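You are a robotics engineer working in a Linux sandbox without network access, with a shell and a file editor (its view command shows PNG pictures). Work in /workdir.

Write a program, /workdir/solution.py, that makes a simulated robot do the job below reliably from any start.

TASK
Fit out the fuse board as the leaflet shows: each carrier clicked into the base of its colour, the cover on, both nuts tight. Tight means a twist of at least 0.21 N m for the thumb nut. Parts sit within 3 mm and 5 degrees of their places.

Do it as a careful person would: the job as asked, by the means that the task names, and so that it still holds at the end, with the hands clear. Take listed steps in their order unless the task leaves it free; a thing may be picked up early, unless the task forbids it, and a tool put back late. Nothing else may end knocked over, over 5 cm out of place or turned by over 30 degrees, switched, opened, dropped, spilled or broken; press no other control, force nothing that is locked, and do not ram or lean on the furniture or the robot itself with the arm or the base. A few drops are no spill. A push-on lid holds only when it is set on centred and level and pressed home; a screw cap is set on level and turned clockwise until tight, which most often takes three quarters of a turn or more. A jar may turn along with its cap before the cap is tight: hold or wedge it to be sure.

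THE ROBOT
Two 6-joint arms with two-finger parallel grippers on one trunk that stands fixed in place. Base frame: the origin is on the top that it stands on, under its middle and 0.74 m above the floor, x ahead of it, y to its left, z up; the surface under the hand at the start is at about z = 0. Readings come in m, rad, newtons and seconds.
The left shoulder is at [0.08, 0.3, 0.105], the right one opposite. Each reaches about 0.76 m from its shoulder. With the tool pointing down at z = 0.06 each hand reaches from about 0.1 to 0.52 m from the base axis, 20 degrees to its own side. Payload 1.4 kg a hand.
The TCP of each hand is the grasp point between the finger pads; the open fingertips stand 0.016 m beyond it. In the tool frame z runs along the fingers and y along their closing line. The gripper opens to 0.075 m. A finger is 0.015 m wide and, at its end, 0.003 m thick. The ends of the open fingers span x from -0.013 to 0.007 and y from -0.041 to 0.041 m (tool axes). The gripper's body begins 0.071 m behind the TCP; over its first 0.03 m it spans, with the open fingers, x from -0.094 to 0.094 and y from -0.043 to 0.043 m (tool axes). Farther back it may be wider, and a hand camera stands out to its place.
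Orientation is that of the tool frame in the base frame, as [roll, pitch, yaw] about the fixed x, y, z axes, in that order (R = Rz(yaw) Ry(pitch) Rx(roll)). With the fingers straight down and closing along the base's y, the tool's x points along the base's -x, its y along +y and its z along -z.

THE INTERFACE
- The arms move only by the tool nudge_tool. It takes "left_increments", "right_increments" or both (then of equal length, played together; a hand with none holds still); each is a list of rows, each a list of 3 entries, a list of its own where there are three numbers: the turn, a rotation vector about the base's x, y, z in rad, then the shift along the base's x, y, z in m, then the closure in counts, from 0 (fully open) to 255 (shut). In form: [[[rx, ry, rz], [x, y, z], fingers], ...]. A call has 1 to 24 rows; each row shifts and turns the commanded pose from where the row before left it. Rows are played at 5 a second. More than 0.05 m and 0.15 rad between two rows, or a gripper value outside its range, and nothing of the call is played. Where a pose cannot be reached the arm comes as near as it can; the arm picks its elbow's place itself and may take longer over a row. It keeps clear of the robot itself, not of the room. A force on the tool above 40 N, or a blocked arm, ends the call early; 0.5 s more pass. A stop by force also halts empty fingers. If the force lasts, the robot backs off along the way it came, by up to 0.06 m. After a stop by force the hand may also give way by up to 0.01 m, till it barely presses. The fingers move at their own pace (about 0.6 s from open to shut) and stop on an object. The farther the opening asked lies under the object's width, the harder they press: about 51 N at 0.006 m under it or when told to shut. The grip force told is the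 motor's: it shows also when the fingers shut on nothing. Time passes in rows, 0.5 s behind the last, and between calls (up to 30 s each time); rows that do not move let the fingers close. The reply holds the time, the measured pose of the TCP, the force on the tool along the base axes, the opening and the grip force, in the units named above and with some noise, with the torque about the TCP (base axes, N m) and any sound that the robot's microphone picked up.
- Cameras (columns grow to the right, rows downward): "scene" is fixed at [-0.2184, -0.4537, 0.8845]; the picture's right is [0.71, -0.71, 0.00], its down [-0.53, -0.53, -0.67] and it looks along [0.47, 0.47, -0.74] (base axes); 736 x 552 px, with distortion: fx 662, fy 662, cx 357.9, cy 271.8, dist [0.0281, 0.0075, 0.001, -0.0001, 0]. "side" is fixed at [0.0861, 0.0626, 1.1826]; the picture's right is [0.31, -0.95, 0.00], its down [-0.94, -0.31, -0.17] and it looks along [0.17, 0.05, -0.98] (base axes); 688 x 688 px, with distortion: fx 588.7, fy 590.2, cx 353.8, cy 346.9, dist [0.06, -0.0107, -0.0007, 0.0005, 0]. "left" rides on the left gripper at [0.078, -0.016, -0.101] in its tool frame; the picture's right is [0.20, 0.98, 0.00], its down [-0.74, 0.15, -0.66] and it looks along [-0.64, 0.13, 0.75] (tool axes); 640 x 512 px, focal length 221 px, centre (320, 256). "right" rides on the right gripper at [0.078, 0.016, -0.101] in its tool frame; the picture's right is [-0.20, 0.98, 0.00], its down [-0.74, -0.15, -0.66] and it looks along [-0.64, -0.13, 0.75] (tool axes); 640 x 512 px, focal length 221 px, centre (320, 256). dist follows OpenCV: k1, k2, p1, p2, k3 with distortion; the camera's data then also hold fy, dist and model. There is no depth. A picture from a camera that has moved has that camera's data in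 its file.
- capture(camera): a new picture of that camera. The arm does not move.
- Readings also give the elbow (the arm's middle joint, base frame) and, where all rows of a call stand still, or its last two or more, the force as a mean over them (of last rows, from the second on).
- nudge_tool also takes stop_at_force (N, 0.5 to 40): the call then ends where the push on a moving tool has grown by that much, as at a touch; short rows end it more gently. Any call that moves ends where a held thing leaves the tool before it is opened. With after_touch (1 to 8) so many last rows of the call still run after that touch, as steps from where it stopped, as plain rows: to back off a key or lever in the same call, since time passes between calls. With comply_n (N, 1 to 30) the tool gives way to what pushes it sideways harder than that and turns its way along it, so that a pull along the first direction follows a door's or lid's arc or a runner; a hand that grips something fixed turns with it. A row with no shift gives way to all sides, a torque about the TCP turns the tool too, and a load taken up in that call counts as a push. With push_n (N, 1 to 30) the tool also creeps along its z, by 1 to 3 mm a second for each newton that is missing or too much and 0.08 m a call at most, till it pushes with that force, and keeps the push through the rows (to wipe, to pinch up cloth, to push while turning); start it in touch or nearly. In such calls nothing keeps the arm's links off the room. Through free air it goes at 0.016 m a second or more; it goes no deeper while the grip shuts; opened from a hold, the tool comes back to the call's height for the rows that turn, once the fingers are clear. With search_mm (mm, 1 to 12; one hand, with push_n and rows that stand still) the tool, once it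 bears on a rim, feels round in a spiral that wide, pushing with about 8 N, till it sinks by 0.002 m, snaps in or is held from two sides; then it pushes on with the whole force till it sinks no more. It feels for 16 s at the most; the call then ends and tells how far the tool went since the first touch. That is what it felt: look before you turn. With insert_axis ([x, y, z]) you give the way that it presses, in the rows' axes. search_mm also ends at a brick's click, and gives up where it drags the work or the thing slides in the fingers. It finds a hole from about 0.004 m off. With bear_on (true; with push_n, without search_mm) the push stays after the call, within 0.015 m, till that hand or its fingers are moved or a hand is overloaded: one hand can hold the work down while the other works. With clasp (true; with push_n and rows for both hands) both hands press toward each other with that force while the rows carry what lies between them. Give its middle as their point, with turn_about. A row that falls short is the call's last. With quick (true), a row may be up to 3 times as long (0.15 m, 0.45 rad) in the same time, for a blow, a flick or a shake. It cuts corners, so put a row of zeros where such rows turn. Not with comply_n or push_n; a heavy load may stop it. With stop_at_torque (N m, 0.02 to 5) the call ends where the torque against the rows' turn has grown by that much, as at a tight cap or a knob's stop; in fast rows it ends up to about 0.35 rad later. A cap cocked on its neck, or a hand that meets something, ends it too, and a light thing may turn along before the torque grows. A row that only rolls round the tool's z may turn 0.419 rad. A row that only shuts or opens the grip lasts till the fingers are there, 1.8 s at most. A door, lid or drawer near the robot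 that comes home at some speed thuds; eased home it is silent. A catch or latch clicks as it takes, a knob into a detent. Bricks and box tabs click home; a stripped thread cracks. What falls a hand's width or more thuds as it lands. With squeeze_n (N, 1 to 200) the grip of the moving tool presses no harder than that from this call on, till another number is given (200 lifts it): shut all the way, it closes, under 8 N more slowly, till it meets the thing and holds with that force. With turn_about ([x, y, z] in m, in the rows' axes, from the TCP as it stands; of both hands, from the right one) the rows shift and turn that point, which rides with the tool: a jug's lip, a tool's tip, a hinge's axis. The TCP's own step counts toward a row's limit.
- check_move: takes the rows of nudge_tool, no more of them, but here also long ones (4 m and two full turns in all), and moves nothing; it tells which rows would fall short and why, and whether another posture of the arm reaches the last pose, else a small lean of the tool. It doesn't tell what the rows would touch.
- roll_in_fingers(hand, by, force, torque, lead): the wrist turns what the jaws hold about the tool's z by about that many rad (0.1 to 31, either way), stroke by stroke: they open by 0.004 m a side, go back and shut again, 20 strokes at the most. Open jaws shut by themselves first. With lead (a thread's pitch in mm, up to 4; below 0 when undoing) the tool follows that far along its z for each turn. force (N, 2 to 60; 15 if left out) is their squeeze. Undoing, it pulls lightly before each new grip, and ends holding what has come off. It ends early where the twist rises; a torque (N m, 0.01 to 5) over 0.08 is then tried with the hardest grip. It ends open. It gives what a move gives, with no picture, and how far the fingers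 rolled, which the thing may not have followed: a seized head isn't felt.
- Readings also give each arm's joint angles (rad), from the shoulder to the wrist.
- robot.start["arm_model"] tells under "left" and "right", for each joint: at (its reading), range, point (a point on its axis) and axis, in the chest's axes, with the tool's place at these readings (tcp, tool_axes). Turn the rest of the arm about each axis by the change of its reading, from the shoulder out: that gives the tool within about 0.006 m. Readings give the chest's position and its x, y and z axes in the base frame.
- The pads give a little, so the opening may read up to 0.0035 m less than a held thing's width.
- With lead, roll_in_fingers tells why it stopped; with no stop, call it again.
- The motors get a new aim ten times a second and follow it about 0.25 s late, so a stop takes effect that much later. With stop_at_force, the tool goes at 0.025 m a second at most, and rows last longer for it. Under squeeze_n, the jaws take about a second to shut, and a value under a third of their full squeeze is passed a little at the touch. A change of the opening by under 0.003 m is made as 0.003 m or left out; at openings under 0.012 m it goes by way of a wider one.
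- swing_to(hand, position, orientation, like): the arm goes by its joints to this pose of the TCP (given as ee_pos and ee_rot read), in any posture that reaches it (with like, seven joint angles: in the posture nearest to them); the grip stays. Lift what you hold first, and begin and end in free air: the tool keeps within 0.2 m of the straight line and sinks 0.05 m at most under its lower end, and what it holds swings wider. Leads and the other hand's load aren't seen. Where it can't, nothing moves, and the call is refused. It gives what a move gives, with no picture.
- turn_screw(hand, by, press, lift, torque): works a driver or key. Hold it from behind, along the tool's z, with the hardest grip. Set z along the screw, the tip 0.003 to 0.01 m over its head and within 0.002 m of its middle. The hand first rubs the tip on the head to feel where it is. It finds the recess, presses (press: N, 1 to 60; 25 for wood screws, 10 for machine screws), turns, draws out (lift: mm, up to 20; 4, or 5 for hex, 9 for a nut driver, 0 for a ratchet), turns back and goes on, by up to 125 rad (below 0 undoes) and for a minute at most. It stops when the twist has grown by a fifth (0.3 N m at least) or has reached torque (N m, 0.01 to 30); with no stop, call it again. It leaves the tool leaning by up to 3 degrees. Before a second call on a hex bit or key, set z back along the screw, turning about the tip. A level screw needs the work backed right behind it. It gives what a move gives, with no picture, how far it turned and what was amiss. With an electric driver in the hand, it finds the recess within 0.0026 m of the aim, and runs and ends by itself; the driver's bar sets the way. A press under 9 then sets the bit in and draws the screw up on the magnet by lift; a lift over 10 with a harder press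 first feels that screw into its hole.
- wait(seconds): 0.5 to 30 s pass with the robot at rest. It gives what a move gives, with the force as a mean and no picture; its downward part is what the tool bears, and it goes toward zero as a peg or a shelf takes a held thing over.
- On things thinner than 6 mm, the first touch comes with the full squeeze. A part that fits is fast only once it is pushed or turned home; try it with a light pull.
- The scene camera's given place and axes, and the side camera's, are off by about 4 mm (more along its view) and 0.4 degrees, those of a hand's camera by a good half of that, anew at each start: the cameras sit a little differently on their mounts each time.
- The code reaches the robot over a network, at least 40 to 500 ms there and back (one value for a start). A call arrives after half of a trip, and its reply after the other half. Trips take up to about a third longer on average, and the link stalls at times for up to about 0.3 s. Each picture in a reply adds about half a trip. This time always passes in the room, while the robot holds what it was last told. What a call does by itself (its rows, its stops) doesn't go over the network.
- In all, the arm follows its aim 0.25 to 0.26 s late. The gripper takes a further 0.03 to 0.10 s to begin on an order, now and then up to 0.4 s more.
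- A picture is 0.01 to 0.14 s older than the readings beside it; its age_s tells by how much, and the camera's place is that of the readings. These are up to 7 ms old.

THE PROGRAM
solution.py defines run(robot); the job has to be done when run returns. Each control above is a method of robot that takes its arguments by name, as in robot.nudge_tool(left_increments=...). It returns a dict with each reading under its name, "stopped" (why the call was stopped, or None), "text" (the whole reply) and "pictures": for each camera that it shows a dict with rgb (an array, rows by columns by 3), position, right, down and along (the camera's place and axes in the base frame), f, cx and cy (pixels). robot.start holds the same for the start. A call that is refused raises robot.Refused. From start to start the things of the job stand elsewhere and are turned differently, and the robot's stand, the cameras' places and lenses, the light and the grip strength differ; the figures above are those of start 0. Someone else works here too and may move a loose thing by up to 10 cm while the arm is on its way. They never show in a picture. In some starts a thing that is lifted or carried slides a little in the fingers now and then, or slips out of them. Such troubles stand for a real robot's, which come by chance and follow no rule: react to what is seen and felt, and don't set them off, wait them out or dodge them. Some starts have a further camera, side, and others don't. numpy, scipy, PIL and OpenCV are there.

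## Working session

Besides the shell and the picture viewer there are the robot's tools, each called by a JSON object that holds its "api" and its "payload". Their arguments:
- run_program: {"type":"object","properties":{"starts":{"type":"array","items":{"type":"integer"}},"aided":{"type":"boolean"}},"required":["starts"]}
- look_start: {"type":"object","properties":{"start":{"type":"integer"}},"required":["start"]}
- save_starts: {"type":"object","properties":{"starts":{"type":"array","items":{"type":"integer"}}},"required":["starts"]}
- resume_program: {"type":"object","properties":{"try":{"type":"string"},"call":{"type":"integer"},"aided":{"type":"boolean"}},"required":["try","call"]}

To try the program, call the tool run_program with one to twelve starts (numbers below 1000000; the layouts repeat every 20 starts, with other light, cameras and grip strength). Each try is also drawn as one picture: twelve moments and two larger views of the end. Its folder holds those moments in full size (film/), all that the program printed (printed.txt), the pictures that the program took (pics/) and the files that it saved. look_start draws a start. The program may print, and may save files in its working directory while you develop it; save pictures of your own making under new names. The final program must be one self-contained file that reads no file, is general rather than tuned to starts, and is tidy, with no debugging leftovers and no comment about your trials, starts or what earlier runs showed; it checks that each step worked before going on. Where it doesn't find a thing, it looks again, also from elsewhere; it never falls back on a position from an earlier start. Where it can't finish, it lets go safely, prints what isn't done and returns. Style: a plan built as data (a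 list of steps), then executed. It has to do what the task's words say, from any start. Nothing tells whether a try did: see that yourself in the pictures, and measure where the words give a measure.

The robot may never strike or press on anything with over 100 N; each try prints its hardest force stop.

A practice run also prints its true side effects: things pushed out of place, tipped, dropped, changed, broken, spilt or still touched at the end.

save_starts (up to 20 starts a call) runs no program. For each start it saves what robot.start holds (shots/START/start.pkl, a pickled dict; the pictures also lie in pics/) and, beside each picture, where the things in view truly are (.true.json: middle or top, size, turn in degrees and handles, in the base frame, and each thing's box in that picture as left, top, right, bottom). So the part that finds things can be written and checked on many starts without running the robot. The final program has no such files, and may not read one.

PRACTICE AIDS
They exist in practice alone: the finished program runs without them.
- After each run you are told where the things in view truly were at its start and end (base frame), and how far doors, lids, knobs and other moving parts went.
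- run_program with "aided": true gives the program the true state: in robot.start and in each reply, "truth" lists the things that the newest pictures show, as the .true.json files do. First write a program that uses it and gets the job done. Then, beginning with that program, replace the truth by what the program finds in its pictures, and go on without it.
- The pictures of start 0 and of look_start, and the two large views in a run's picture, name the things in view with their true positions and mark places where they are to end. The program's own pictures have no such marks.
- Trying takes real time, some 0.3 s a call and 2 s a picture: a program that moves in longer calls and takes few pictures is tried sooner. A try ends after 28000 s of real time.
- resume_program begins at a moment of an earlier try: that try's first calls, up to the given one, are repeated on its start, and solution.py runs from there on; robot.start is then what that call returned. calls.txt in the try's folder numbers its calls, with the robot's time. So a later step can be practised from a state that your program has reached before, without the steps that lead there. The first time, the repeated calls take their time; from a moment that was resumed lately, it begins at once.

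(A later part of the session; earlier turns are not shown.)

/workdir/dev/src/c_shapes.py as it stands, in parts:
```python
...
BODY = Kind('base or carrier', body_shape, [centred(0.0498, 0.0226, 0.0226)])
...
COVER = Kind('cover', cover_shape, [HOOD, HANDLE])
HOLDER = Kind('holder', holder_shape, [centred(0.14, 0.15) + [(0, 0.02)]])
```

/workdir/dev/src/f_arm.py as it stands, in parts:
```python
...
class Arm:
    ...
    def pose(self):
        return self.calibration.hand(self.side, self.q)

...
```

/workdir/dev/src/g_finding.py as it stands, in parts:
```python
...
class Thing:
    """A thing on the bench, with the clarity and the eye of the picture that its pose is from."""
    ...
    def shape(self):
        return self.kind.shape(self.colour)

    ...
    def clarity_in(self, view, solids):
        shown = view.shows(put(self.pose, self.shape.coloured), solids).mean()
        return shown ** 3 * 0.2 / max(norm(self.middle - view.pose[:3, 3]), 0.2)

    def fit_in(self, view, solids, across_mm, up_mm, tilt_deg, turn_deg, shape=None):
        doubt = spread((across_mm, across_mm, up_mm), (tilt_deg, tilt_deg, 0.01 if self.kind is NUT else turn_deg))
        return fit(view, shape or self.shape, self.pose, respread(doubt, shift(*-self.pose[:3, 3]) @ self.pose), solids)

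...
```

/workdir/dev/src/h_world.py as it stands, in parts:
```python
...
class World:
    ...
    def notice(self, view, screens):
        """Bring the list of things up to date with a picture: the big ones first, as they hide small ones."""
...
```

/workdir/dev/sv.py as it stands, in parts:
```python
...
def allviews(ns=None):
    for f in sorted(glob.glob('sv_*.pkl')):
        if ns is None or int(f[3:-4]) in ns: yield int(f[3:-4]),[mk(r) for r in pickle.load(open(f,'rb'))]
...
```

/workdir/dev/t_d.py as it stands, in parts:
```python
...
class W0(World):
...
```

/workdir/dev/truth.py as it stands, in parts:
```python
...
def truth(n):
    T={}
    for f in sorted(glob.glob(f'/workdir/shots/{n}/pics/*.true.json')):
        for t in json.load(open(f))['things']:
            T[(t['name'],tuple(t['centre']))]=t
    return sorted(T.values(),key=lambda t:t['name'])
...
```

```bash
cd /workdir/dev && cat src/e_calibration.py src/f_arm.py src/g_finding.py
```

```text
# ---------------------------------------------------------------------------- where the hands truly are

class Calibration:
    """A Kalman filter on the board's place and on how far each hand lies from its readings.

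    The board is the landmark. An arm has lasting errors (joint zeros, sag under its weight, the tool's
    seat) and passing ones (joints, tool) that fade as it moves on.
    """
    ARM = np.r_[[1.4 * DEG] * 6, [0.15 * DEG] * 4, [2.5 * MM] * 3, [0.5 * DEG] * 3,
                [0.2 * DEG] * 6, [0.6 * MM] * 3, [0.1 * DEG] * 3]
    PASSING = np.arange(len(ARM)) >= 16
    FADING_TRAVEL = 0.8

    def __init__(self):
        self.board_guess = None
        self.prior = np.r_[25 * MM, 25 * MM, 3 * DEG, self.ARM, self.ARM]
        self.state = np.zeros(len(self.prior))
        self.covariance = np.diag(self.prior ** 2)
        self.rows = {side: 3 + k * len(self.ARM) + np.arange(len(self.ARM)) for k, side in enumerate((1, -1))}
        self.posture = {1: np.zeros(6), -1: np.zeros(6)}

    def board(self, state=None):
        x, y, yaw = (self.state if state is None else state)[..., :3].T
        return self.board_guess @ shift(x, y) @ turn('z', yaw)

    def fading(self, side, q):
        travel = norm(q - self.posture[side], axis=-1, keepdims=True)
        return np.where(self.PASSING, np.exp(-travel / self.FADING_TRAVEL), 1)

    def errors(self, side, q, state=None):
        """What the true joint angles have beyond these readings, and the tool's pose on its seat."""
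        errors = (self.state if state is None else state)[..., self.rows[side]] * self.fading(side, q)
        zeros, sag, seat, joints, tool = np.split(errors, (6, 10, 16, 22), -1)
        bent = (sag + 0.12 * DEG) @ np.eye(6)[1:5] * (weight_torques(side, q) - (0, 6, 5, 0, 0, 0))
        return zeros + bent + joints, twist(seat + tool)

    def hand(self, side, q, state=None):
        """The true pose of the tool at these joint readings."""
        offsets, seat = self.errors(side, q, state)
        return tool_pose(side, q + offsets) @ seat

    def readings_for(self, side, goal):
        """The joint readings at which the tool truly has this pose; NaN where there are none."""
        q = joints_for(side, goal)
        for _ in range(3):
            offsets, seat = self.errors(side, np.where(np.isfinite(q), q, self.posture[side]))
            q = joints_for(side, goal @ inv(seat)) - offsets
        return q

    def arrive(self, side, q):
        kept = np.ones(len(self.state))
        kept[self.rows[side]] = self.fading(side, q)
        self.state = self.state * kept
        self.covariance = self.covariance * np.outer(kept, kept) + np.diag(self.prior ** 2 * (1 - kept ** 2))
        self.posture[side] = q

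    def learn(self, side, q, view, shape, solids):
        """Find the board in a hand's picture and correct the filter; tells whether it was found."""
        self.arrive(side, q)
        board, hand = self.board(), self.hand(side, q)
        mount = inv(hand) @ view.pose
        states = self.state + 1e-6 * np.eye(len(self.state))
        slopes = untwist(inv(board) @ hand @ inv(self.hand(side, q, states)) @ self.board(states)).T / 1e-6
        expected = slopes @ self.covariance @ slopes.T
        for widened in (1.5, 1.0, 2.5):
            found = fit(view, shape, board, widened * np.linalg.cholesky(expected), solids)
            if found.count < 150:
                return False
            if found.support > 0.68:
                break
        else:
            return False
        gain = self.covariance @ slopes.T @ inv(np.eye(6) + found.weight @ expected)
        self.state = self.state + gain @ (found.weight @ untwist(inv(board) @ found.pose) + found.pull)
        self.covariance = self.covariance - gain @ found.weight @ slopes @ self.covariance
        self.covariance = (self.covariance + self.covariance.T) / 2
        view.pose = self.hand(side, q) @ mount
        return True


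# ---------------------------------------------------------------------------- moving an arm

class Trouble(Exception):
    """A step went wrong; it may be tried again."""


def read_pose(reply, name):
    pose = shift(*reply[f'{name}_ee_pos'])
    pose[:3, :3] = Rotation.from_euler('xyz', reply[f'{name}_ee_rot']).as_matrix()
    return pose


class Arm:
    """One arm. Goals are true poses; the aim is what the motors were last told, which friction keeps ahead."""
    BACKLASH = np.array([0.14, 0, 0, 0, 0.08, 0.06]) * DEG
    FRICTION = np.array([0.35, 0.3, 0.4, 0.48, 0.55, 0.4]) * DEG
    FRICTION_PER_NM = np.array([0, 0.055, 0, 0, 0, 0]) * DEG

    def __init__(self, robot, name, calibration):
        self.robot, self.name, self.side, self.calibration = robot, name, SIDES[name], calibration
        self.reply = robot.start
        self.aim, self.aim_known = read_pose(self.reply, name), False
        self.mount = inv(self.aim) @ camera_pose(robot.start['pictures'][name])
        self.q = joints_for(self.side, self.aim)
        self.parked = posture(self.side, -10 * DEG, 0.2, 0.2, 22 * DEG)
        self.closure = 0
        self.heard = ''

    @property
    def pose(self):
        return self.calibration.hand(self.side, self.q)

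    @property
    def opening(self):
        return self.reply[f'{self.name}_width']

    def solids(self, q=None):
        q = self.q if q is None else q
        return arm_solids(self.side, q + self.calibration.errors(self.side, q)[0], self.opening)

    def load_balls(self):
        return np.zeros((0, 4))

    def call(self, control, **arguments):
        self.reply = getattr(self.robot, control)(**arguments)
        self.heard += self.reply['text']
        motors = joints_for(self.side, read_pose(self.reply, self.name))
        self.q = np.clip(self.q, motors - self.BACKLASH, motors + self.BACKLASH)
        return self.reply

    def find_aim(self):
        """After a stop the aim is only roughly known: set it anew, to where the hand is."""
        if not self.aim_known:
            try:
                here = read_pose(self.reply, self.name)
                self.call('swing_to', hand=self.name, position=list(self.reply[f'{self.name}_ee_pos']),
                          orientation=list(self.reply[f'{self.name}_ee_rot']),
                          like=list(self.reply[f'{self.name}_joint angles']))
                self.aim, self.aim_known = here, True
            except self.robot.Refused:
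                pass

    def send(self, aims, **options):
        """Play these aims as rows; tells whether all of them were played."""
        rows, previous = [], self.aim
        for aim in aims:
            step = aim[:3, 3] - previous[:3, 3]
            spin = Rotation.from_matrix(aim[:3, :3] @ previous[:3, :3].T).as_rotvec()
            count = int(max(norm(step) / 0.048, norm(spin) / 0.145)) + 1
            rows += [[list(spin / count), list(step / count), self.closure]] * count
            previous = aim
        for first in range(0, len(rows), 24):
            reply = self.call('nudge_tool', **{f'{self.name}_increments': rows[first:first + 24]}, **options)
            if reply['stopped'] or 'out of reach' in reply['text']:
                self.aim, self.aim_known = read_pose(reply, self.name), False
                return False
        self.aim = previous
        if 'push_n' in options or 'comply_n' in options:
            self.aim, self.aim_known = read_pose(self.reply, self.name), False
        return True

    def friction(self, q):
        return self.FRICTION + self.FRICTION_PER_NM * abs(weight_torques(self.side, q))

    def follow(self, path, **options):
        """Go through these joint readings, with each joint's aim ahead of it by its friction."""
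        if not np.isfinite(path).all():
            raise Trouble('a pose is out of reach')
        start, friction = self.q, self.friction(path[-1])
        lead = np.nan_to_num(joints_for(self.side, self.aim) - start)
        aims, previous = [], start
        for q in path:
            way = np.where(abs(q - previous) > 0.02 * DEG, np.sign(q - previous), 0)
            lead = np.where(way == 0, lead, way * np.maximum(way * lead, friction))
            lead = np.clip(lead, -2 * friction, 2 * friction)
            aims.append(tool_pose(self.side, np.clip(q + lead, LOWEST - 0.1, HIGHEST + 0.02)))
            previous = q
        return self.send(aims, **options)

    def go(self, goal, pace=0.02, **options):
        """Move the tool in a straight line, by so much a row at the most."""
        start = self.pose
        distance, angle = gap(start, goal)
        count = int(max(distance / pace, angle / (4 * pace))) + 1
        return self.follow(self.calibration.readings_for(self.side, line(start, goal, count)), **options)

    def glide(self, goal):
        """Go to these joint readings by the joints, easing off and in."""
        tips = tool_pose(self.side, np.linspace(self.q, goal, 9))
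        distance, angle = (steps.sum() for steps in gap(tips[:-1], tips[1:]))
        count = min(int(max(distance / 0.03, angle / 0.09, abs(goal - self.q).max() / 0.09)) + 2, 48)
        shares = (1 - np.cos(np.arange(1, count + 1) * np.pi / count)) / 2
        return self.follow(self.q + shares[:, None] * (goal - self.q))

    def settle(self, goal, within=0.5 * MM, tries=4):
        for _ in range(tries):
            distance, angle = gap(self.pose, goal)
            if distance < within and angle < 10 * within:
                break
            if not self.go(goal, pace=0.008):
                raise Trouble('the hand met something')

    def grip(self, opening, force=None):
        """Open to this width or, with a force, close on what lies between the fingers."""
        self.closure = int(np.clip(round(255 * (1 - opening / FULL_OPENING)), 0, 255))
        self.send([self.aim], squeeze_n=force or 200)

    def view_from(self, pose, opening, picture=None):
        """What the hand's camera takes in with the tool at this pose."""
        own_solids = moved(inv(self.mount), grown(hand_solids(opening), 2 * MM))
        return View(picture or self.robot.start['pictures'][self.name], pose @ self.mount, own_solids)

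    def picture(self):
        return self.view_from(self.pose, self.opening, self.robot.capture(camera=self.name)['pictures'][self.name])



# ---------------------------------------------------------------------------- finding things

def grid(xs, ys, step):
    x, y = np.meshgrid(np.arange(*xs, step), np.arange(*ys, step))
    return np.c_[x.ravel(), y.ravel(), np.zeros(x.size)]


def likely_poses(view, shape, places, turns, solids, apart, count):
    """The poses that lay the shape's spots best on its colour: its coloured middle over one of the
    places, turned in one of these ways. They come with their ratings, the best first."""
    spots = shape.spots[np.random.default_rng(0).permutation(len(shape.spots))[:120]]
    inside = spots[:, 3] > 0
    weights = np.where(inside, 1 / inside.sum(), -1 / max((~inside).sum(), 1))
    middles = put(turns, shape.middle)
    colour = cv2.GaussianBlur(view.colour_maps[shape.colour], (0, 0), 1.0)
    raised = places + (0, 0, middles[:, 2].mean())
    coloured = sample(cv2.dilate(colour, None), view.pixels(raised)) > 0.5
    places = places[coloured][view.shows(raised[coloured], solids)]
    if not len(places):
        return []
    poses = shift(*(places[:, None] - middles * (1, 1, 0)).T) @ turns[:, None]
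    ratings = np.array([sample(colour, view.project(put(inv(view.pose) @ row, spots[:, :3]))) @ weights for row in poses])
    best_turn, best = ratings.argmax(0), ratings.max(0)
    found = []
    while len(found) < count and best.max() > 0.25:
        k = best.argmax()
        found.append((best[k], poses[best_turn[k], k]))
        best[norm(places - places[k], axis=1) < apart] = 0
    return found


def find_board(view, solids):
    """The board's likeliest fit in a picture, wherever it stands before the robot."""
    turns = turn('z', np.arange(-45, 46, 3) * DEG)
    guesses = likely_poses(view, BOARD, grid((0.2, 0.7), (-0.5, 0.5), 0.008), turns, solids, 0.03, 6)
    fits = [fit(view, BOARD, pose, spread(10, (2, 2, 3)), solids) for _, pose in guesses]
    return max(fits, key=lambda found: found.support * min(found.count, 200) * found.colour, default=Fit(np.eye(4)))


QUARTER_TURNS = turn('x', np.arange(4) * 90 * DEG)


def mark_votes(view, pose, solids):
    """How well a picture bears out that a block is a base or a carrier, at each quarter turn about its length."""
    votes = np.zeros((2, 4))
    for (row, kind), quarters in itertools.product(enumerate((BASE, CARRIER)), range(4)):
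        shape = kind.shape(None)
        found = fit(view, shape, pose @ QUARTER_TURNS[quarters], spread(1.5, 1.5), solids, search=False)
        marks = trace(view, replace(kind.marks, solids=shape.solids), found.pose, solids)
        if len(marks.points):
            offsets, strength = view.nearest_edges(marks.pixels, marks.normals, 1.5)
            votes[row, quarters] = (np.clip(strength / 0.18, 0, 1) * np.exp(-offsets ** 2) - 0.35).sum()
    return votes


@dataclass(eq=False)
class Thing:
    """A thing on the bench, with the clarity and the eye of the picture that its pose is from."""
    kind: Kind
    colour: str
    pose: np.ndarray
    clarity: float = 0.0
    eye: np.ndarray = None
    votes: np.ndarray = field(default_factory=lambda: np.zeros((2, 4)))
    kind_known: bool = False
    loose: bool = True

    def __str__(self):
        return f'{self.colour} {self.kind.name}' if self.is_block else self.kind.name

    @property
    def is_block(self):
        return self.colour in COLOURS

    @property
    def shape(self):
        return self.kind.shape(self.colour)

    @property
    def solids(self):
        return moved(self.pose, self.kind.solids)

    @property
    def middle(self):
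        return put(self.pose, self.shape.middle)

    def clarity_in(self, view, solids):
        shown = view.shows(put(self.pose, self.shape.coloured), solids).mean()
        return shown ** 3 * 0.2 / max(norm(self.middle - view.pose[:3, 3]), 0.2)

    def fit_in(self, view, solids, across_mm, up_mm, tilt_deg, turn_deg, shape=None):
        doubt = spread((across_mm, across_mm, up_mm), (tilt_deg, tilt_deg, 0.01 if self.kind is NUT else turn_deg))
        return fit(view, shape or self.shape, self.pose, respread(doubt, shift(*-self.pose[:3, 3]) @ self.pose), solids)

    def chances(self):
        """For a block, its votes with what is usual: a base mostly stands and a carrier mostly lies."""
        ups = (self.pose @ QUARTER_TURNS)[:, 2, 2]
        chances = self.votes + 4 * np.array([ups > 0.7, abs(ups) < 0.7])
        return chances - 100 * self.kind_known * np.array([[self.kind is not BASE], [self.kind is not CARRIER]])

    @property
    def lead(self):
        return np.diff(np.sort(self.chances().ravel()))[-1] if self.is_block else np.inf

    def decide(self):
        row, quarters = np.unravel_index(self.chances().argmax(), (2, 4))
        self.kind, self.pose = (BASE, CARRIER)[row], self.pose @ QUARTER_TURNS[quarters]
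        self.votes = np.roll(self.votes, -quarters, 1)

    def seen_at(self, pose, view, solids):
        """Take in a sighting: its pose unless a clearer one is known, and what it tells of a block's kind."""
        if self.is_block:
            alike = pose @ np.r_[QUARTER_TURNS, turn('z', np.pi) @ QUARTER_TURNS]
            pose = alike[gap(self.pose, alike)[1].argmin()]
        clarity = replace(self, pose=pose).clarity_in(view, solids)
        if clarity > 0.8 * self.clarity or norm(pose[:3, 3] - self.pose[:3, 3]) > 0.015 / clarity:
            self.pose, self.clarity, self.eye = pose, clarity, view.pose[:3, 3]
        if self.is_block and self.lead < 25:
            self.votes = self.votes + mark_votes(view, pose, solids)
            self.decide()


def convincing(found, kind):
    least = {NUT: (0.5, 18, 0.4), COVER: (0.55, 120, 0.5), HOLDER: (0.7, 100, 0.5)}.get(kind, (0.58, 25, 0.5))
    return np.greater((found.support, found.count, found.colour), least).all()


def sightings(view, wanted, places, solids):
    """The things of these kinds and colours that a picture shows, resting on these places."""
    found, things, eye = [], [], view.pose[:3, 3]
    for kind, colour in wanted:
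        rest = shift(z=-kind.points[:, 2].min())
        turns = rest[None] if kind is NUT else turn('z', np.arange(0, 180, 10) * DEG) @ rest
        for rating, pose in likely_poses(view, kind.shape(colour), places, turns, solids, 0.025, 4):
            thing = Thing(kind, colour, pose)
            if rating > 0.38 and thing.clarity_in(view, solids) > 0.25:
                laid = thing.fit_in(view, solids, 4, 1.8, 0.7, 6)
                if convincing(laid, kind):
                    found.append((laid.support + 0.5 * laid.colour, replace(thing, pose=laid.pose)))
    for _, thing in sorted(found, key=lambda sighting: -sighting[0]):
        behind = eye + 1.2 * (thing.middle - eye)
        if not hidden(eye, behind[None], grown(join(*[other.solids for other in things]), 0.003))[0]:
            things.append(thing)
    return things
```

```bash
cd /workdir/dev && cat src/h_world.py src/i_looking.py; echo ------; cat s1.py devhead.py fake.py build.sh lib.py
```

```text
# ---------------------------------------------------------------------------- the bench as it is known

class World:
    """The arms, the board and the things that have been seen; it knows where there is room."""
    BEFORE_LOOKING = join(box((0.13, 1), (-1, 1), (0, 0.07)), box((0.52, 1), (-1, 1), (0, 1)))
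    TRAVEL_ROOM = 0.025

    def __init__(self, robot):
        self.robot = robot
        self.calibration = Calibration()
        self.arms = [Arm(robot, name, self.calibration) for name in SIDES]
        self.things, self.eyes = [], []
        self.random = np.random.default_rng(0)

    @property
    def board(self):
        return self.calibration.board()

    def other(self, arm):
        return self.arms[self.arms[0] is arm]

    def fixed_solids(self):
        if self.calibration.board_guess is None:
            return self.BEFORE_LOOKING
        return moved(self.board, join(BOARD.solids, bench_solids()))

    def thing_solids(self, without=()):
        return join(*[thing.solids for thing in self.things if thing not in without])

    def obstacles(self, arm, without=(), other_q=None):
        """All that an arm could run into, but for itself and the table."""
        other = self.other(arm)
        return join(self.fixed_solids(), self.thing_solids(without), MAST, foot_solids(other.side),
                    other.solids(other_q))

    def screens(self, arm, without=()):
        """What may hide something from a hand's camera, but for the board and the hand itself."""
        other = self.other(arm)
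        return join(moved(self.board, bench_solids()), self.thing_solids(without), MAST, foot_solids(1), foot_solids(-1),
                    grown(other.solids(), -0.002))

    def resting_places(self):
        """Points on the bench and on the holder where a loose thing may lie."""
        bench = grid((-0.02, 0.75), self.board[1, 3] + np.array([-0.64, 0.64]), 0.005)
        on_holder = [put(thing.pose, grid(*HOLDER.boxes[0][:2], 0.005) + (0, 0, HOLDER.boxes[0][2][1]))
                     for thing in self.things if thing.kind is HOLDER]
        return np.concatenate([bench, *on_holder])

    def notice(self, view, screens):
        """Bring the list of things up to date with a picture: the big ones first, as they hide small ones."""
        eye = view.pose[:3, 3]
        self.eyes.append(eye)
        for wanted in ([(HOLDER, 'dark'), (COVER, 'cream')], [(NUT, 'brass')] + [(BODY, colour) for colour in COLOURS]):
            sought = [thing for thing in self.things if thing.loose and thing.colour in [colour for _, colour in wanted]]
            firm = [thing.solids for thing in self.things
                    if not thing.loose or thing.kind in (HOLDER, COVER) and thing not in sought]
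            solids = join(screens, moved(self.board, BOARD.solids), *firm)
            places = self.resting_places()
            seen = [self.enter(sighting, view, solids)
                    for sighting in sightings(view, wanted, places[norm(places - eye, axis=1) < 0.6], solids)]
            for thing in sought:
                if thing not in seen and thing in self.things:
                    self.miss(thing, view, join(solids, self.thing_solids([thing])))

    def enter(self, sighting, view, solids):
        """List a sighting, as a thing that is known already or as a new one."""
        single = sighting.kind in (COVER, HOLDER)
        rivals = [thing for thing in self.things if thing.loose and (
            thing.kind is sighting.kind if single else norm(thing.middle - sighting.middle) < 0.028)]
        thing = next((thing for thing in rivals if thing.colour == sighting.colour), sighting)
        thing.seen_at(sighting.pose, view, solids)
        if thing is sighting and any(rival.clarity > thing.clarity for rival in rivals):
            return None
        self.things = [thing] + [other for other in self.things if other not in rivals and not (
            single and other.loose and hidden(other.eye, other.middle[None], thing.solids)[0])]
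        return thing

    def miss(self, thing, view, solids):
        """A picture that should show a thing does not: strike it out if its colour is gone too, else doubt it."""
        clarity = thing.clarity_in(view, solids)
        around = thing.middle + np.c_[circle(0.03, 8), np.zeros(8)]
        if clarity > min(0.5, 0.7 * thing.clarity) and view.shows(around).all():
            thing.clarity *= 0.7
            if thing.fit_in(view, solids, 4, 2, 1, 4).colour < 0.3 or thing.clarity < 0.2:
                self.things.remove(thing)

    def room(self, arm, q, solids, opening, load=np.zeros((0, 4))):
        """How near the arm, its hand and the balls of a load come to anything, at these joint readings."""
        offsets, seat = self.calibration.errors(arm.side, q)
        links = link_poses(arm.side, q + offsets)
        hand = put_balls(links[-1] @ seat, np.r_[hand_balls(arm.side, round(opening / MM)), load])
        balls = np.concatenate([hand, arm_balls(arm.side, q + offsets)], -2)
        return np.minimum.reduce([
            (np.minimum(distances(balls[..., :3], solids), balls[..., 2]) - balls[..., 3]).min(-1),
            (distances(hand[..., :3], foot_solids(arm.side)) - hand[..., 3]).min(-1),
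            (distances(put(inv(links[1]), hand[..., :3]), UPPER_ARM) - hand[..., 3]).min(-1)])

    def route(self, arm, goal, solids, load):
        """Postures to pass on the way to these joint readings: the shortest free way among random ones."""
        def room(q):
            return self.room(arm, q, solids, arm.opening, load)

        def free(a, b):
            path = np.linspace(a, b, int(abs(b - a).max() / 0.04) + 3)
            tips = tool_pose(arm.side, path)[:, :3, 3]
            needed = [end_room - MM + 0.25 * norm(tips - tip, axis=1) for end_room, tip in zip(end_rooms, end_tips)]
            return (room(path) >= np.minimum(np.minimum(*needed), self.TRAVEL_ROOM)).all()

        ends = np.array([arm.q, goal])
        end_rooms, end_tips = room(ends), tool_pose(arm.side, ends)[:, :3, 3]
        if free(*ends):
            return [goal]
        raised = joints_for(arm.side, shift(z=np.array([[0.03], [0.06]])) @ tool_pose(arm.side, ends)).reshape(-1, 6)
        scattered = self.random.uniform(ends.min(0), ends.max(0), (80, 6)) + self.random.normal(0, 0.25, (80, 6))
        scattered[::2, 1:4] = self.random.normal((-0.1, 1.6, 1.1), 0.25, (40, 3))
        stops = np.r_[raised, scattered]
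        stops = stops[slack(stops) > 0.03]
        stops = np.r_[ends, stops[room(stops) > 0.6 * self.TRAVEL_ROOM]]
        cost, checked = norm(stops[:, None] - stops, axis=2) + 0.5, set()
        for _ in range(150):
            way, before = [0], dijkstra(cost, indices=1, return_predecessors=True)[1]
            while way[-1] != 1 and before[way[-1]] >= 0:
                way.append(before[way[-1]])
            if way[-1] != 1:
                break
            for leg in zip(way, way[1:]):
                if leg not in checked and not free(*stops[list(leg)]):
                    cost[leg] = cost[leg[::-1]] = np.inf
                    break
                checked.add(leg)
            else:
                return stops[way[1:]]
        raise Trouble('there is no free way')

    def travel(self, arm, goal):
        """Take an arm, and what it holds, through free air to these joint readings."""
        if slack(goal) < -0.02:
            raise Trouble('a pose is out of reach')
        arm.find_aim()
        for stop in self.route(arm, goal, self.obstacles(arm), arm.load_balls()):
            if not arm.glide(stop):
                raise Trouble('the arm was stopped on its way')


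# ---------------------------------------------------------------------------- looking around

class Scout:
    """Takes the hands' cameras to where they see what is wanted, and tells the world what they saw."""

    def __init__(self, world):
        self.world = world

    def park(self, arm):
        self.world.travel(arm, arm.parked)

    def bring(self, arm, q):
        """Take one arm to these readings, once the other one is out of its way."""
        other = self.world.other(arm)
        if abs(other.q - other.parked).max() > 0.1:
            self.park(other)
        self.world.travel(arm, q)

    def look(self, arm):
        world, view = self.world, arm.picture()
        view.board_found = world.calibration.learn(arm.side, arm.q, view, BOARD, world.screens(arm))
        world.notice(view, arm)
        return view

    def lock_on(self):
        """Find the board, and from it where each hand truly is."""
        world = self.world
        for arm in world.arms:
            arm.grip(0.004)
            self.park(arm)
        for swing, arm in itertools.product((40, 20, 60, 0), world.arms):
            self.bring(arm, posture(arm.side, swing * DEG, 0.27, 0.2, 30 * DEG))
            found = find_board(arm.picture(), world.other(arm).solids())
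            if found.support > 0.7 and found.count > 300 and found.colour > 0.55:
                world.calibration.board_guess = shift(*found.pose[:2, 3]) @ turn('z', heading(found.pose))
                break
        else:
            raise Trouble('the board was not found')
        for arm in (arm, world.other(arm)):
            found = 0
            for distance in (0.34, 0.3, 0.26, 0.36, 0.3, 0.26, 0.3):
                if found < 3:
                    found += self.look_at(put(world.board, skin(*LEGEND, (0.045, 0.045), 0.05)), distance, [arm]).board_found
            if not found:
                raise Trouble(f'the {arm.name} hand does not see the board')

    def look_at(self, points, distance, arms=None, subject=None):
        """Take a picture of these points from about this far, and from elsewhere than the last ones."""
        world, middle, offers = self.world, points.mean(0), []
        for arm in arms or world.arms:
            count, random = 600, world.random
            outward = np.arctan2(middle[1] - arm.side * SHOULDER[1], middle[0] - SHOULDER[0])
            tools = tool_down(outward + random.normal(0, 35 * DEG, count), random.uniform(-20, 55, count) * DEG)
            tools = tools @ turn('x', random.normal(0, 8 * DEG, count))
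            ahead = np.c_[-random.uniform(0.05, 0.35, count), random.normal(0, 0.2, count), np.ones(count)]
            sights = np.einsum('nij,nj->ni', tools[:, :3, :3], ahead / norm(ahead, axis=1, keepdims=True))
            eyes = middle - sights * distance * random.uniform(0.9, 1.3, (count, 1))
            tools[:, :3, 3] = eyes - put(tools, arm.mount[:3, 3])
            q = world.calibration.readings_for(arm.side, tools)
            novelty = norm(eyes[:, None] - np.reshape([np.ones(3)] + world.eyes[-4:], (-1, 3)), axis=2).min(1)
            merit = (ramp(novelty, 0, 0.5 * distance) - sights[:, 2] - 1.5 * norm(eyes - middle, axis=1) / distance
                     - 0.08 * norm(q - arm.q, axis=1))
            offers += [(merit[k], arm, q[k], tools[k]) for k in np.flatnonzero(slack(q) > 0.08)]
        screens = join(world.fixed_solids(), world.thing_solids([subject]))
        screens = screens[[distances(points, solid[None]).min() > 0 for solid in screens]]
        for _, arm, q, tool in sorted(offers, key=lambda offer: -offer[0]):
            if (arm.view_from(tool, arm.opening).shows(points, screens).mean() > 0.7
                    and world.room(arm, q, world.obstacles(arm, other_q=world.other(arm).parked), arm.opening) > 0.02):
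                self.bring(arm, q)
                return self.look(arm)
        raise Trouble('there is no place to look from')

    def survey(self, enough=lambda: False):
        """Look over the bench, view by view, till all of it has been seen well or enough has been found."""
        world, fixed = self.world, self.world.fixed_solids()
        places = grid((0.02, 0.7), (-0.72, 0.72), 0.03) + (0, 0, 0.02)
        places = places[(distances(places, join(fixed, MAST)) > 0.005) & (abs(places[:, 1] - world.board[1, 3]) < 0.62)]
        offers = []
        for arm in world.arms:
            swing, reach, pitch = world.random.uniform((-100 * DEG, 0.15, 5 * DEG), (100 * DEG, 0.4, 40 * DEG), (120, 3)).T
            q = posture(arm.side, swing, reach, world.random.uniform(0.14, 0.22, 120), pitch)
            q = q[slack(q) > 0.05]
            obstacles = world.obstacles(arm, other_q=world.other(arm).parked)
            for q in q[world.room(arm, q, obstacles, arm.opening) > 0.03]:
                view = arm.view_from(world.calibration.hand(arm.side, q), arm.opening)
                sights = view.pose[:3, 3] - places
                far = norm(sights, axis=1)
                seen = view.shows(places, join(fixed, MAST, foot_solids(arm.side))) & view.shows(places + (0, 0, 0.03))
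                offers.append((arm, q, seen * ramp(far, 0.55, 0.3) * ramp(sights[:, 2] / far, 0.45, 0.75)))
        wanted, chosen = np.full(len(places), 1.5), []
        while len(chosen) < 20:
            arm, q, sight = max(offers, key=lambda offer: np.minimum(offer[2], wanted) @ wanted)
            if np.minimum(sight, wanted) @ wanted < 4:
                break
            wanted = np.maximum(wanted - sight, 0)
            chosen.append((arm, q))
        for arm, q in sorted(chosen, key=lambda offer: (offer[0].side, offer[1][0])):
            if enough():
                break
            self.bring(arm, q)
            self.look(arm)
------
def run(robot):
    rb=Logged(robot); rec=[]; truth={}
    try:
        W=World(rb); S=Scout(W); notice=W.notice
        def note(view,arm):
            notice(view,arm); rec.append(dict(n=sum(l[0]=='capture' for l in rb.log),cam=arm.name,pose=view.pose,own=view.own_solids,board=W.board,found=view.board_found,other=W.other(arm).solids(),tag=tag,q=arm.q))
            for t in (rb.truth['things'] if isinstance(rb.truth,dict) else rb.truth): truth[(t['name'],tuple(np.round(t['centre'],2)))]=t
        W.notice=note; tag='lock'
        S.lock_on(); print('board',W.board[:2,3],heading(W.board)/DEG,rb.last['t'],[r['found'] for r in rec])
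        class T: pass
        slab=T(); slab.solids=box((0.13,1),(-1,1),(0,.065)); W.things.append(slab)
        tag='survey'; S.survey(); print('board',W.board[:2,3],heading(W.board)/DEG,rb.last['t'],''.join('.x'[r['found']] for r in rec))
        for t in list(truth.values()):
            if t['name'] in('fuse cover','thumb nut'):
                tag=t['name']; c=np.array(t['centre'])
                for d in ((.22,.3) if 'cover' in tag else (.2,)):
                    try: S.look_at(c[None]+[[0,0,0],[.03,0,0],[-.03,0,0],[0,.03,0],[0,-.03,0]],d,subject=slab)
                    except Trouble as e: print(tag,e)
        print('end',rb.last['t'],len(rec))
    finally:
        rb.save(); pickle.dump((rec,list(truth.values())),open('views.pkl','wb'))

import pickle, time
def tw(v): return np.r_[v[:3]*1e3,np.degrees(v[3:])].round(2)
np.set_printoptions(precision=4,suppress=True,linewidth=200)
class Logged:
    def __init__(s,robot):
        s.r=robot; s.start=robot.start; s.Refused=robot.Refused; s.log=[('start',{},s.slim(robot.start))]; s.last=robot.start; s.n=0; s.truth=robot.start.get('truth')
    def slim(s,r): return {**r,'pictures':{c:{k:v for k,v in p.items() if k!='rgb'} for c,p in r.get('pictures',{}).items()}}
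    def __getattr__(s,name):
        def call(**k):
            try: r=getattr(s.r,name)(**k)
            except s.Refused as e:
                s.log.append((name,k,{'refused':str(e)})); print('   REFUSED',name,str(e)[:200]); raise
            s.n+=1; s.log.append((name,k,s.slim(r)))
            if 'truth' in r: s.truth=r['truth']
            if 't' in r: s.last=r
            extra=[l for l in r['text'].split('\n') if l and not l.startswith(('stops so far','left_','right_','chest','t:','left joints','right joints'))] if name!='capture' else []
            if extra: print('   [%d %.0fs]'%(s.n,s.last['t']),' | '.join(extra)[:330])
            return r
        return call
    def save(s): pickle.dump(s.log,open('log.pkl','wb'))
def part_pose(t):
    c=np.array(t['centre']); T=shift(*c)@turn('z',t['yaw']*DEG)
    if t['name']=='fuse base': return T@turn('z',90*DEG)
    if t['name']=='fuse carrier':
        if t['tilt']<20: return T@shift(z=.007)@turn('z',90*DEG)
        return T@turn('y',t['tilt']*DEG)@shift(z=.0068)@turn('z',90*DEG)
    return T
# kinematic dry-run robot: no pictures of its own (returns the start's), for checking code paths
class Fake:
    class Refused(Exception): pass
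    def __init__(s,n):
        s.start=pickle.load(open(f'../shots/{n}/start.pkl','rb')); s.start['truth']=TR.truth(n); s.T={h:read_pose(s.start,h) for h in SIDES}; s.w={h:.075 for h in SIDES}; s.t=0; s.path=[]
    def reply(s):
        r=dict(s.start,t=s.t,text='',stopped=None,pictures={})
        for h in SIDES: r[h+'_ee_pos']=s.T[h][:3,3].copy(); r[h+'_ee_rot']=Rotation.from_matrix(s.T[h][:3,:3]).as_euler('xyz'); r[h+'_width']=s.w[h]
        return r
    def swing_to(s,**k): return s.reply()
    def wait(s,**k): return s.reply()
    def capture(s,camera): return dict(pictures={camera:s.start['pictures'][camera]},text='')
    def nudge_tool(s,**k):
        for h in SIDES:
            for r,d,c in k.get(h+'_increments',[]):
                T=s.T[h].copy(); T[:3,:3]=Rotation.from_rotvec(r).as_matrix()@T[:3,:3]; T[:3,3]+=d; s.T[h]=T; s.w[h]=.0752*(1-c/255); s.t+=.2; s.path.append((h,T))
        s.t+=.8; return s.reply()
#!/bin/sh
# usage: build.sh [extra dev files]
cd /workdir/dev; cat src/*.py "$@" > /workdir/solution.py; python -m py_compile /workdir/solution.py && wc -l /workdir/solution.py
import glob,pickle,time,sys,os
for _f in sorted(glob.glob('/workdir/dev/src/*.py')): exec(compile(open(_f).read(),_f,'exec'))
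from mont import mont
import truth as TR
np.set_printoptions(precision=4,suppress=True,linewidth=170)
def read_pose(r,h):
    T=shift(*r[h+'_ee_pos']); T[:3,:3]=Rotation.from_euler('xyz',r[h+'_ee_rot']).as_matrix(); return T
def tw(v): return np.r_[v[:3]*1e3,np.degrees(v[3:])].round(2)
def overlay(view,items,sc=2,crop=None,gamma=1,solids=None):
    im=cv2.resize((255*(np.clip(view.rgb[...,::-1],0,255)/255)**gamma).astype(np.uint8),None,fx=sc,fy=sc,interpolation=cv2.INTER_CUBIC)
    for shape,pose,col in items:
        t=trace(view,shape,pose,NO_SOLIDS if solids is None else solids,step=3/sc*1.5)
        for p in t.pixels: cv2.circle(im,tuple(np.round(((p+.5)*sc-.5)*16).astype(int)),10,col,-1,cv2.LINE_AA,4)
    if crop is not None:
        c,r=crop; c=np.clip(np.round(np.array(c)*sc).astype(int),0,None); r=(np.broadcast_to(r,2)*sc).astype(int); im=np.pad(im,((r[1],r[1]),(r[0],r[0]),(0,0)))[c[1]:c[1]+2*r[1],c[0]:c[0]+2*r[0]]
    return im
```

```bash
cd /workdir/dev && cat t_d.py pd.sh sv.py t_v.py data.py; ls ../runs | tail -30; ls ../shots/0 ../shots/0/pics
```

```text
exec(open('sv.py').read())
class W0(World):
    def __init__(s,n): s.things=[]; s.eyes=[]; s.B=board_of(n)
    board=property(lambda s:s.B)
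def judge(W,n):
    T=TR.truth(n%20); used=set(); msg=[]; errs=[]
    for t in T:
        c=np.array(t['centre']); m=min(W.things,key=lambda h:norm(h.pose[:2,3]-c[:2])); d=norm(m.pose[:2,3]-c[:2])
        if d>.02: msg.append('MISS %s %s'%(t['name'],c[:2])); continue
        used.add(m)
        if m.kind.name not in t['name'].split()[-1]: msg.append('KIND %s at %s lead %.0f'%(m,c[:2],m.lead)); continue
        P=part_pose(t) if m.is_block else shift(*c)@turn('z',t['yaw']*DEG)
        if m.is_block and m.pose[:3,2]@P[:3,2]<.9: msg.append('TOP %s at %s lead %.0f'%(m,c[:2],m.lead))
        elif m.is_block and m.lead<5: msg.append('weak %s %.0f'%(m,m.lead))
        errs.append((norm(m.pose[:2,3]-P[:2,3])*1e3,0 if m.kind is NUT else np.degrees(np.arccos(min(1,abs(m.pose[:3,0]@P[:3,0]))))))
    msg+=['FALSE %s %s cl %.2f'%(h,h.pose[:3,3].round(3),h.clarity) for h in W.things if h not in used]
    print(n,'err mm',np.percentile([e[0] for e in errs],[50,100]).round(1),'deg',np.percentile([e[1] for e in errs],[50,100]).round(1),'; '.join(msg))
if sys.argv[0]=='t_d.py':
  for n,vs in allviews([int(a) for a in sys.argv[1:]] or None):
    W=W0(n); t=time.time()
    for v in vs:
        if v.tag in('lock','survey'): W.notice(v,v.screens)
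    print('%.0fs'%(time.time()-t),end=' '); judge(W,n)
(OMP_NUM_THREADS=1 python t_d.py 100 102 103 105 106 > a.txt 2>&1 & OMP_NUM_THREADS=1 python t_d.py 107 108 110 113 115 > b.txt 2>&1; wait); cat a.txt b.txt
exec(open('data.py').read())
import json
def runviews(d,replay=True):
    n=int(d.split('start')[1]); rec,truth=pickle.load(open(d+'/views.pkl','rb')); log=pickle.load(open(d+'/log.pkl','rb'))
    caps=[l[2]['pictures'] for l in log if l[0]=='capture']; files=sorted(f for f in glob.glob(d+'/pics/*.png') if not f.split('/')[-1].startswith('000'))
    st=log[0][2]; C=Calibration(); C.board_guess=rec[0]['board']; out=[]
    assert len(files)==len(caps),(len(files),len(caps))
    for r in rec:
        p=dict(caps[r['n']-1][r['cam']]); p['rgb']=cv2.imread(files[r['n']-1])[...,::-1]; s=SIDES[r['cam']]
        mount=inv(read_pose(st,r['cam']))@camera_pose(st['pictures'][r['cam']])
        v=View(p,C.hand(s,r['q'])@mount,r['own']); scr=join(moved(C.board(),bench_solids()),MAST,foot_solids(1),foot_solids(-1),r['other'])
        before=v.pose; ok=C.learn(s,r['q'],v,BOARD,scr); G=board_of(n)@inv(C.board())
        out.append(dict(p=p,pose=G@v.pose,own=r['own'],screens=moved(G,scr),ok=ok,tag=r['tag'],cam=r['cam'],jump=tw(untwist(inv(before)@v.pose)),board=C.board(),n=n))
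    return out
def mk(r):
    v=View(r['p'],r['pose'],r['own']); v.n=r['n']; v.tag=r['tag']; v.screens=r['screens']; v.ok=r['ok']; return v
def allviews(ns=None):
    for f in sorted(glob.glob('sv_*.pkl')):
        if ns is None or int(f[3:-4]) in ns: yield int(f[3:-4]),[mk(r) for r in pickle.load(open(f,'rb'))]
if sys.argv[0]=='sv.py':
    for d in sorted(glob.glob('../runs/009_*')):
        o=runviews(d); n=o[0]['n']; pickle.dump(o,open(f'sv_{n}.pkl','wb'))
        B=o[-1]['board']; print(n,''.join('.x'[r['ok']] for r in o),tw(untwist(inv(board_of(n))@B))[[0,1,5]],'jumps',[int(norm(r['jump'][:3])) for r in o if r['ok']])
exec(open('t_d.py').read())
n=107; vs=dict(allviews([n]))[n]; W=W0(n)
for i,v in enumerate(vs[:11]): W.notice(v,v.screens)
v=vs[11]; H=[t for t in W.things if t.kind is HOLDER][0]; print(H.pose[:3,3])
S=join(v.screens,H.solids); pl=W.resting_places()
for r,p in likely_poses(v,BODY.shape('green'),pl,turn('z',np.arange(0,180,10)*DEG)@shift(z=.0113),S,.025,4):
    t=Thing(BODY,'green',p); f=t.fit_in(v,S,4,1.8,.7,6); print(r,p[:3,3],t.clarity_in(v,S),f.support,f.colour,f.count)
e=World.enter
def en(s,g,v,so):
    r=e(s,g,v,so); print(g,g.pose[:3,3],r is g, r and r.clarity,[str(t) for t in s.things if t.colour=='green']); return r
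World.enter=en; W.notice(v,v.screens)
exec(open('lib.py').read())
from ef import V
def part_pose(t):
    c=np.array(t['centre']); T=shift(*c)@turn('z',t['yaw']*DEG)
    if t['name']=='fuse base': return T@turn('z',90*DEG)
    if t['name']=='fuse carrier':
        if t['tilt']==0: return T@shift(z=.007)@turn('z',90*DEG)
        return T@turn('y',t['tilt']*DEG)@shift(z=.0068)@turn('z',90*DEG)
    return T
def board_of(n):
    H=[t for t in TR.truth(n%20) if t['name']=='carrier holder'][0]['centre']; return shift(round((H[0]+.1078-.033)/.05)*.05+.0328,round((H[1]+.285)/.05)*.05)
def calviews():
    ALL,G=pickle.load(open('cal2.pkl','rb'))
    for n,(vs,masks) in ALL.items():
        for v in vs:
            if not(v.q[0]>150 and v.q[2]>.7): continue
            T=read_pose(v.rd,v.cam); mount=inv(T)@camera_pose(v.p); true=shift(*v.t); true[:3,:3]=v.R
            view=View(v.p,true,moved(inv(mount),grown(hand_solids(v.rd[v.cam+'_width']),.003))); view.n=n; view.cam=v.cam; view.mount=mount; view.read=T
            yield view
def fitp(items,fn,g,keys,reaches=(4,3,2,1.5,1.5)):
    """items: (view,pose,solids); fn(g)->Shape"""
    g=dict(g)
    for reach in reaches:
        S=fn(g); dS=[]
        for k in keys: h=dict(g); h[k]+=1e-5; dS.append((fn(h).edges-S.edges)[:,:2]/1e-5)
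        dS=np.array(dS); J=[];r=[];w=[];E=[]
        for v,pose,solids in items:
            t=trace(v,S,pose,solids)
            if len(t.points)<5: continue
            off,st=v.nearest_edges(t.pixels,t.normals,reach); a,b=S.edges[t.edge,0],S.edges[t.edge,1]; u=norm(t.points-a,axis=1)/norm(b-a,axis=1)
            dP=dS[:,t.edge,0]*(1-u)[:,None]+dS[:,t.edge,1]*u[:,None]
            J.append(np.einsum('knj,nj->nk',dP,t.slopes[:,:3])); r.append(off); w.append(np.clip(st/.3,0,1)**2); E.append(t.edge)
        J=np.vstack(J);r=np.concatenate(r);w=np.concatenate(w);E=np.concatenate(E);x=np.zeros(len(keys))
        for i in range(5):
            ww=w/(1+((r-J@x)/(.35*reach))**2)**1.5; x=np.linalg.solve((J.T*ww)@J+np.eye(len(keys))/.003**2,(J.T*ww)@r)
        for k,d in zip(keys,x): g[k]+=d
    res=r-J@x
    print({k:round(float(g[k])*1e3,2) for k in keys},'med res',np.median(np.abs(res)).round(2),'n',len(r))
    return g,(E,res,w)
BO={0:(.483,.05),1:(.483,.1),2:(.433,-.05),3:(.483,-.1),4:(.433,.05),5:(.433,0),6:(.533,-.05),7:(.533,-.05),16:(.533,-.05),8:(.533,.1),12:(.533,.1),9:(.533,.05),14:(.533,.05),10:(.533,0),11:(.533,0),18:(.533,0),13:(.483,-.1),15:(.533,-.25),17:(.533,-.15),19:(.533,-.15)}
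def board_of(n): return shift(*BO[n%20])
002_start0
003_start0
003_start16
003_start4
004_start4
005_start0
007_start0
008_start0
009_start100
009_start102
009_start103
009_start105
009_start106
009_start107
009_start108
009_start110
009_start113
009_start115
../shots/0:
pics
start.pkl

../shots/0/pics:
000_left.json
000_left.png
000_left.true.json
000_right.json
000_right.png
000_right.true.json
000_scene.json
000_scene.png
000_scene.true.json
000_side.json
000_side.png
000_side.true.json
```

View /workdir/start0/pics/000_scene.png

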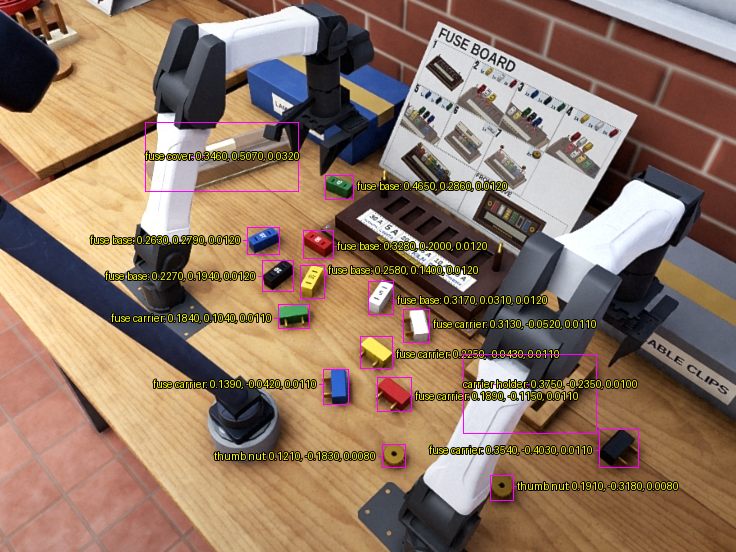

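```bash
cd /workdir/dev && cat truth.py mont.py && python -c "
import truth as TR
for t in TR.truth(0): print({k:v for k,v in t.items() if k not in ('box',)})
" && OMP_NUM_THREADS=1 python t_v.py
```

```text
import json,glob
def truth(n):
    T={}
    for f in sorted(glob.glob(f'/workdir/shots/{n}/pics/*.true.json')):
        for t in json.load(open(f))['things']:
            T[(t['name'],tuple(t['centre']))]=t
    return sorted(T.values(),key=lambda t:t['name'])
if __name__=='__main__':
  for n in range(20):
    T=truth(n)
    print(n,len(T))
    for nm in ['fuse base','fuse carrier','thumb nut','fuse cover','carrier holder']:
        print('  ',nm[-6:],' '.join('(%d,%d,%d|%d%s)'%(*[round(c*1000) for c in t['centre']],t['yaw'],'' if t['tilt']==(90 if nm=='fuse carrier' else 0) else ' TILT%d'%t['tilt']) for t in T if t['name']==nm))
    o={t['name'] for t in T}-{'fuse base','fuse carrier','thumb nut','fuse cover','carrier holder'}
    if o: print(o)
import cv2,sys,numpy as np
def mont(ims,cols,out,sc=1):
    h=max(i.shape[0] for i in ims);w=max(i.shape[1] for i in ims)
    rows=(len(ims)+cols-1)//cols
    M=np.zeros((rows*h,cols*w,3),np.uint8)
    for k,i in enumerate(ims):
        M[k//cols*h:k//cols*h+i.shape[0],k%cols*w:k%cols*w+i.shape[1]]=i
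    if sc!=1: M=cv2.resize(M,None,fx=sc,fy=sc,interpolation=cv2.INTER_AREA if sc<1 else cv2.INTER_CUBIC)
    cv2.imwrite(out,M)
if __name__=='__main__':
    mont([cv2.imread(f) for f in sys.argv[4:]],int(sys.argv[2]),sys.argv[1],float(sys.argv[3]))
{'name': 'carrier holder', 'centre': [0.375, -0.235, 0.01], 'size': [0.14, 0.15, 0.02], 'yaw': -90.0, 'tilt': 0, 'foot_top_z': [0.0, 0.02]}
{'name': 'fuse base', 'centre': [0.328, 0.2, 0.012], 'size': [0.022, 0.052, 0.024], 'yaw': -174.0, 'tilt': 0, 'foot_top_z': [0.0, 0.024]}
{'name': 'fuse base', 'centre': [0.317, 0.031, 0.012], 'size': [0.022, 0.052, 0.024], 'yaw': 106.0, 'tilt': 0, 'foot_top_z': [0.0, 0.024]}
{'name': 'fuse base', 'centre': [0.258, 0.14, 0.012], 'size': [0.022, 0.052, 0.024], 'yaw': 115.0, 'tilt': 0, 'foot_top_z': [0.0, 0.024]}
{'name': 'fuse base', 'centre': [0.465, 0.286, 0.012], 'size': [0.022, 0.052, 0.024], 'yaw': 13.0, 'tilt': 0, 'foot_top_z': [0.0, 0.024]}
{'name': 'fuse base', 'centre': [0.227, 0.194, 0.012], 'size': [0.022, 0.052, 0.024], 'yaw': 94.0, 'tilt': 0, 'foot_top_z': [0.0, 0.024]}
{'name': 'fuse base', 'centre': [0.263, 0.279, 0.012], 'size': [0.022, 0.052, 0.024], 'yaw': 80.0, 'tilt': 0, 'foot_top_z': [0.0, 0.024]}
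{'name': 'fuse carrier', 'centre': [0.189, -0.115, 0.011], 'size': [0.022, 0.048, 0.037], 'yaw': 2.0, 'tilt': 90, 'foot_top_z': [0.0, 0.022]}
{'name': 'fuse carrier', 'centre': [0.313, -0.052, 0.011], 'size': [0.022, 0.048, 0.037], 'yaw': -38.0, 'tilt': 90, 'foot_top_z': [0.0, 0.022]}
{'name': 'fuse carrier', 'centre': [0.225, -0.043, 0.011], 'size': [0.022, 0.048, 0.037], 'yaw': 3.0, 'tilt': 90, 'foot_top_z': [0.0, 0.022]}
{'name': 'fuse carrier', 'centre': [0.184, 0.104, 0.011], 'size': [0.022, 0.048, 0.037], 'yaw': 55.0, 'tilt': 90, 'foot_top_z': [0.0, 0.022]}
{'name': 'fuse carrier', 'centre': [0.354, -0.403, 0.011], 'size': [0.022, 0.048, 0.037], 'yaw': 87.0, 'tilt': 90, 'foot_top_z': [0.0, 0.022]}
{'name': 'fuse carrier', 'centre': [0.139, -0.042, 0.011], 'size': [0.022, 0.048, 0.037], 'yaw': -41.0, 'tilt': 90, 'foot_top_z': [0.0, 0.022]}
{'name': 'fuse cover', 'centre': [0.346, 0.507, 0.032], 'size': [0.3, 0.074, 0.064], 'yaw': 164.0, 'tilt': 0, 'foot_top_z': [0.0, 0.064]}
{'name': 'thumb nut', 'centre': [0.191, -0.318, 0.008], 'size': [0.03, 0.03, 0.016], 'yaw': 20.0, 'tilt': 0, 'foot_top_z': [0.0, 0.016]}
{'name': 'thumb nut', 'centre': [0.121, -0.183, 0.008], 'size': [0.03, 0.03, 0.016], 'yaw': 101.0, 'tilt': 0, 'foot_top_z': [0.0, 0.016]}
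[ 0.4108 -0.3534 -0.0009]
0.8507250325381757 [ 0.451  -0.2853  0.0305] 0.7265860130851393 0.9107367397934704 0.8993834980033537 48
0.7613418898249347 [ 0.47   -0.275   0.0113] 0.2462920878707168 0.8002551522326561 0.8993763421711167 38
0.5137989210791633 [ 0.4375 -0.3063  0.0305] 0.7522626061106403 0.5357818154676773 0.8417452827095986 48
0.41876847103617365 [ 0.4628 -0.3095  0.0305] 0.7113687843654475 0.560170087236179 0.5384547752141953 40
holder [ 0.411  -0.3532 -0.0015] False 0.7109831153810386 ['green base']
yellow base or carrier [ 0.5703 -0.2718  0.0076] False 0.5319696826955761 ['green base']
nut [ 0.2989 -0.3751  0.0014] False 0.8125558788544994 ['green base']
nut [ 0.3685 -0.4746  0.0073] False 0.6786476697052188 ['green base']
```

```bash
cd /workdir/dev && cat > t_v.py <<'E'
exec(open('t_d.py').read())
n=107; vs=dict(allviews([n]))[n]; W=W0(n)
for i,v in enumerate(vs[:11]): W.notice(v,v.screens)
v=vs[11]
lp=likely_poses
def likely_poses(view,shape,places,turns,solids,a,c):
    r=lp(view,shape,places,turns,solids,a,c)
    if shape.colour=='green':
        print(len(places),np.unique(places[:,2].round(3)))
        for x,p in r:
            t=Thing(BODY,'green',p); f=t.fit_in(v,solids,4,1.8,.7,6); print(x,p[:3,3],t.clarity_in(v,solids),f.support,f.colour,f.count,f.pose[:3,3])
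    return r
W.notice(v,v.screens)
print([ (str(t),t.pose[:3,3].round(3)) for t in W.things if t.kind in (HOLDER,COVER)])
E
OMP_NUM_THREADS=1 python t_v.py
```

```text
27491 [0.    0.019]
0.8507250325381757 [ 0.451  -0.2853  0.0305] 0.2088905724179252 0.8951267037576807 0.8823710191580983 31 [ 0.4504 -0.2885  0.0301]
0.5137989210791633 [ 0.4375 -0.3063  0.0305] 0.7522626061106403 0.43766809786524846 0.7935742037860969 42 [ 0.448  -0.2883  0.0307]
0.41876847103617365 [ 0.4628 -0.3095  0.0305] 0.7113687843654475 0.560170087236179 0.5384547752141953 40 [ 0.4593 -0.3057  0.028 ]
0.41817315156373014 [ 0.49   -0.28    0.0113] 0.04700837573896723 0.0 0.0 0 [ 0.49   -0.28    0.0113]
[('holder', array([ 0.411, -0.353, -0.001])), ('cover', array([ 0.466, -0.128, -0.001]))]
```

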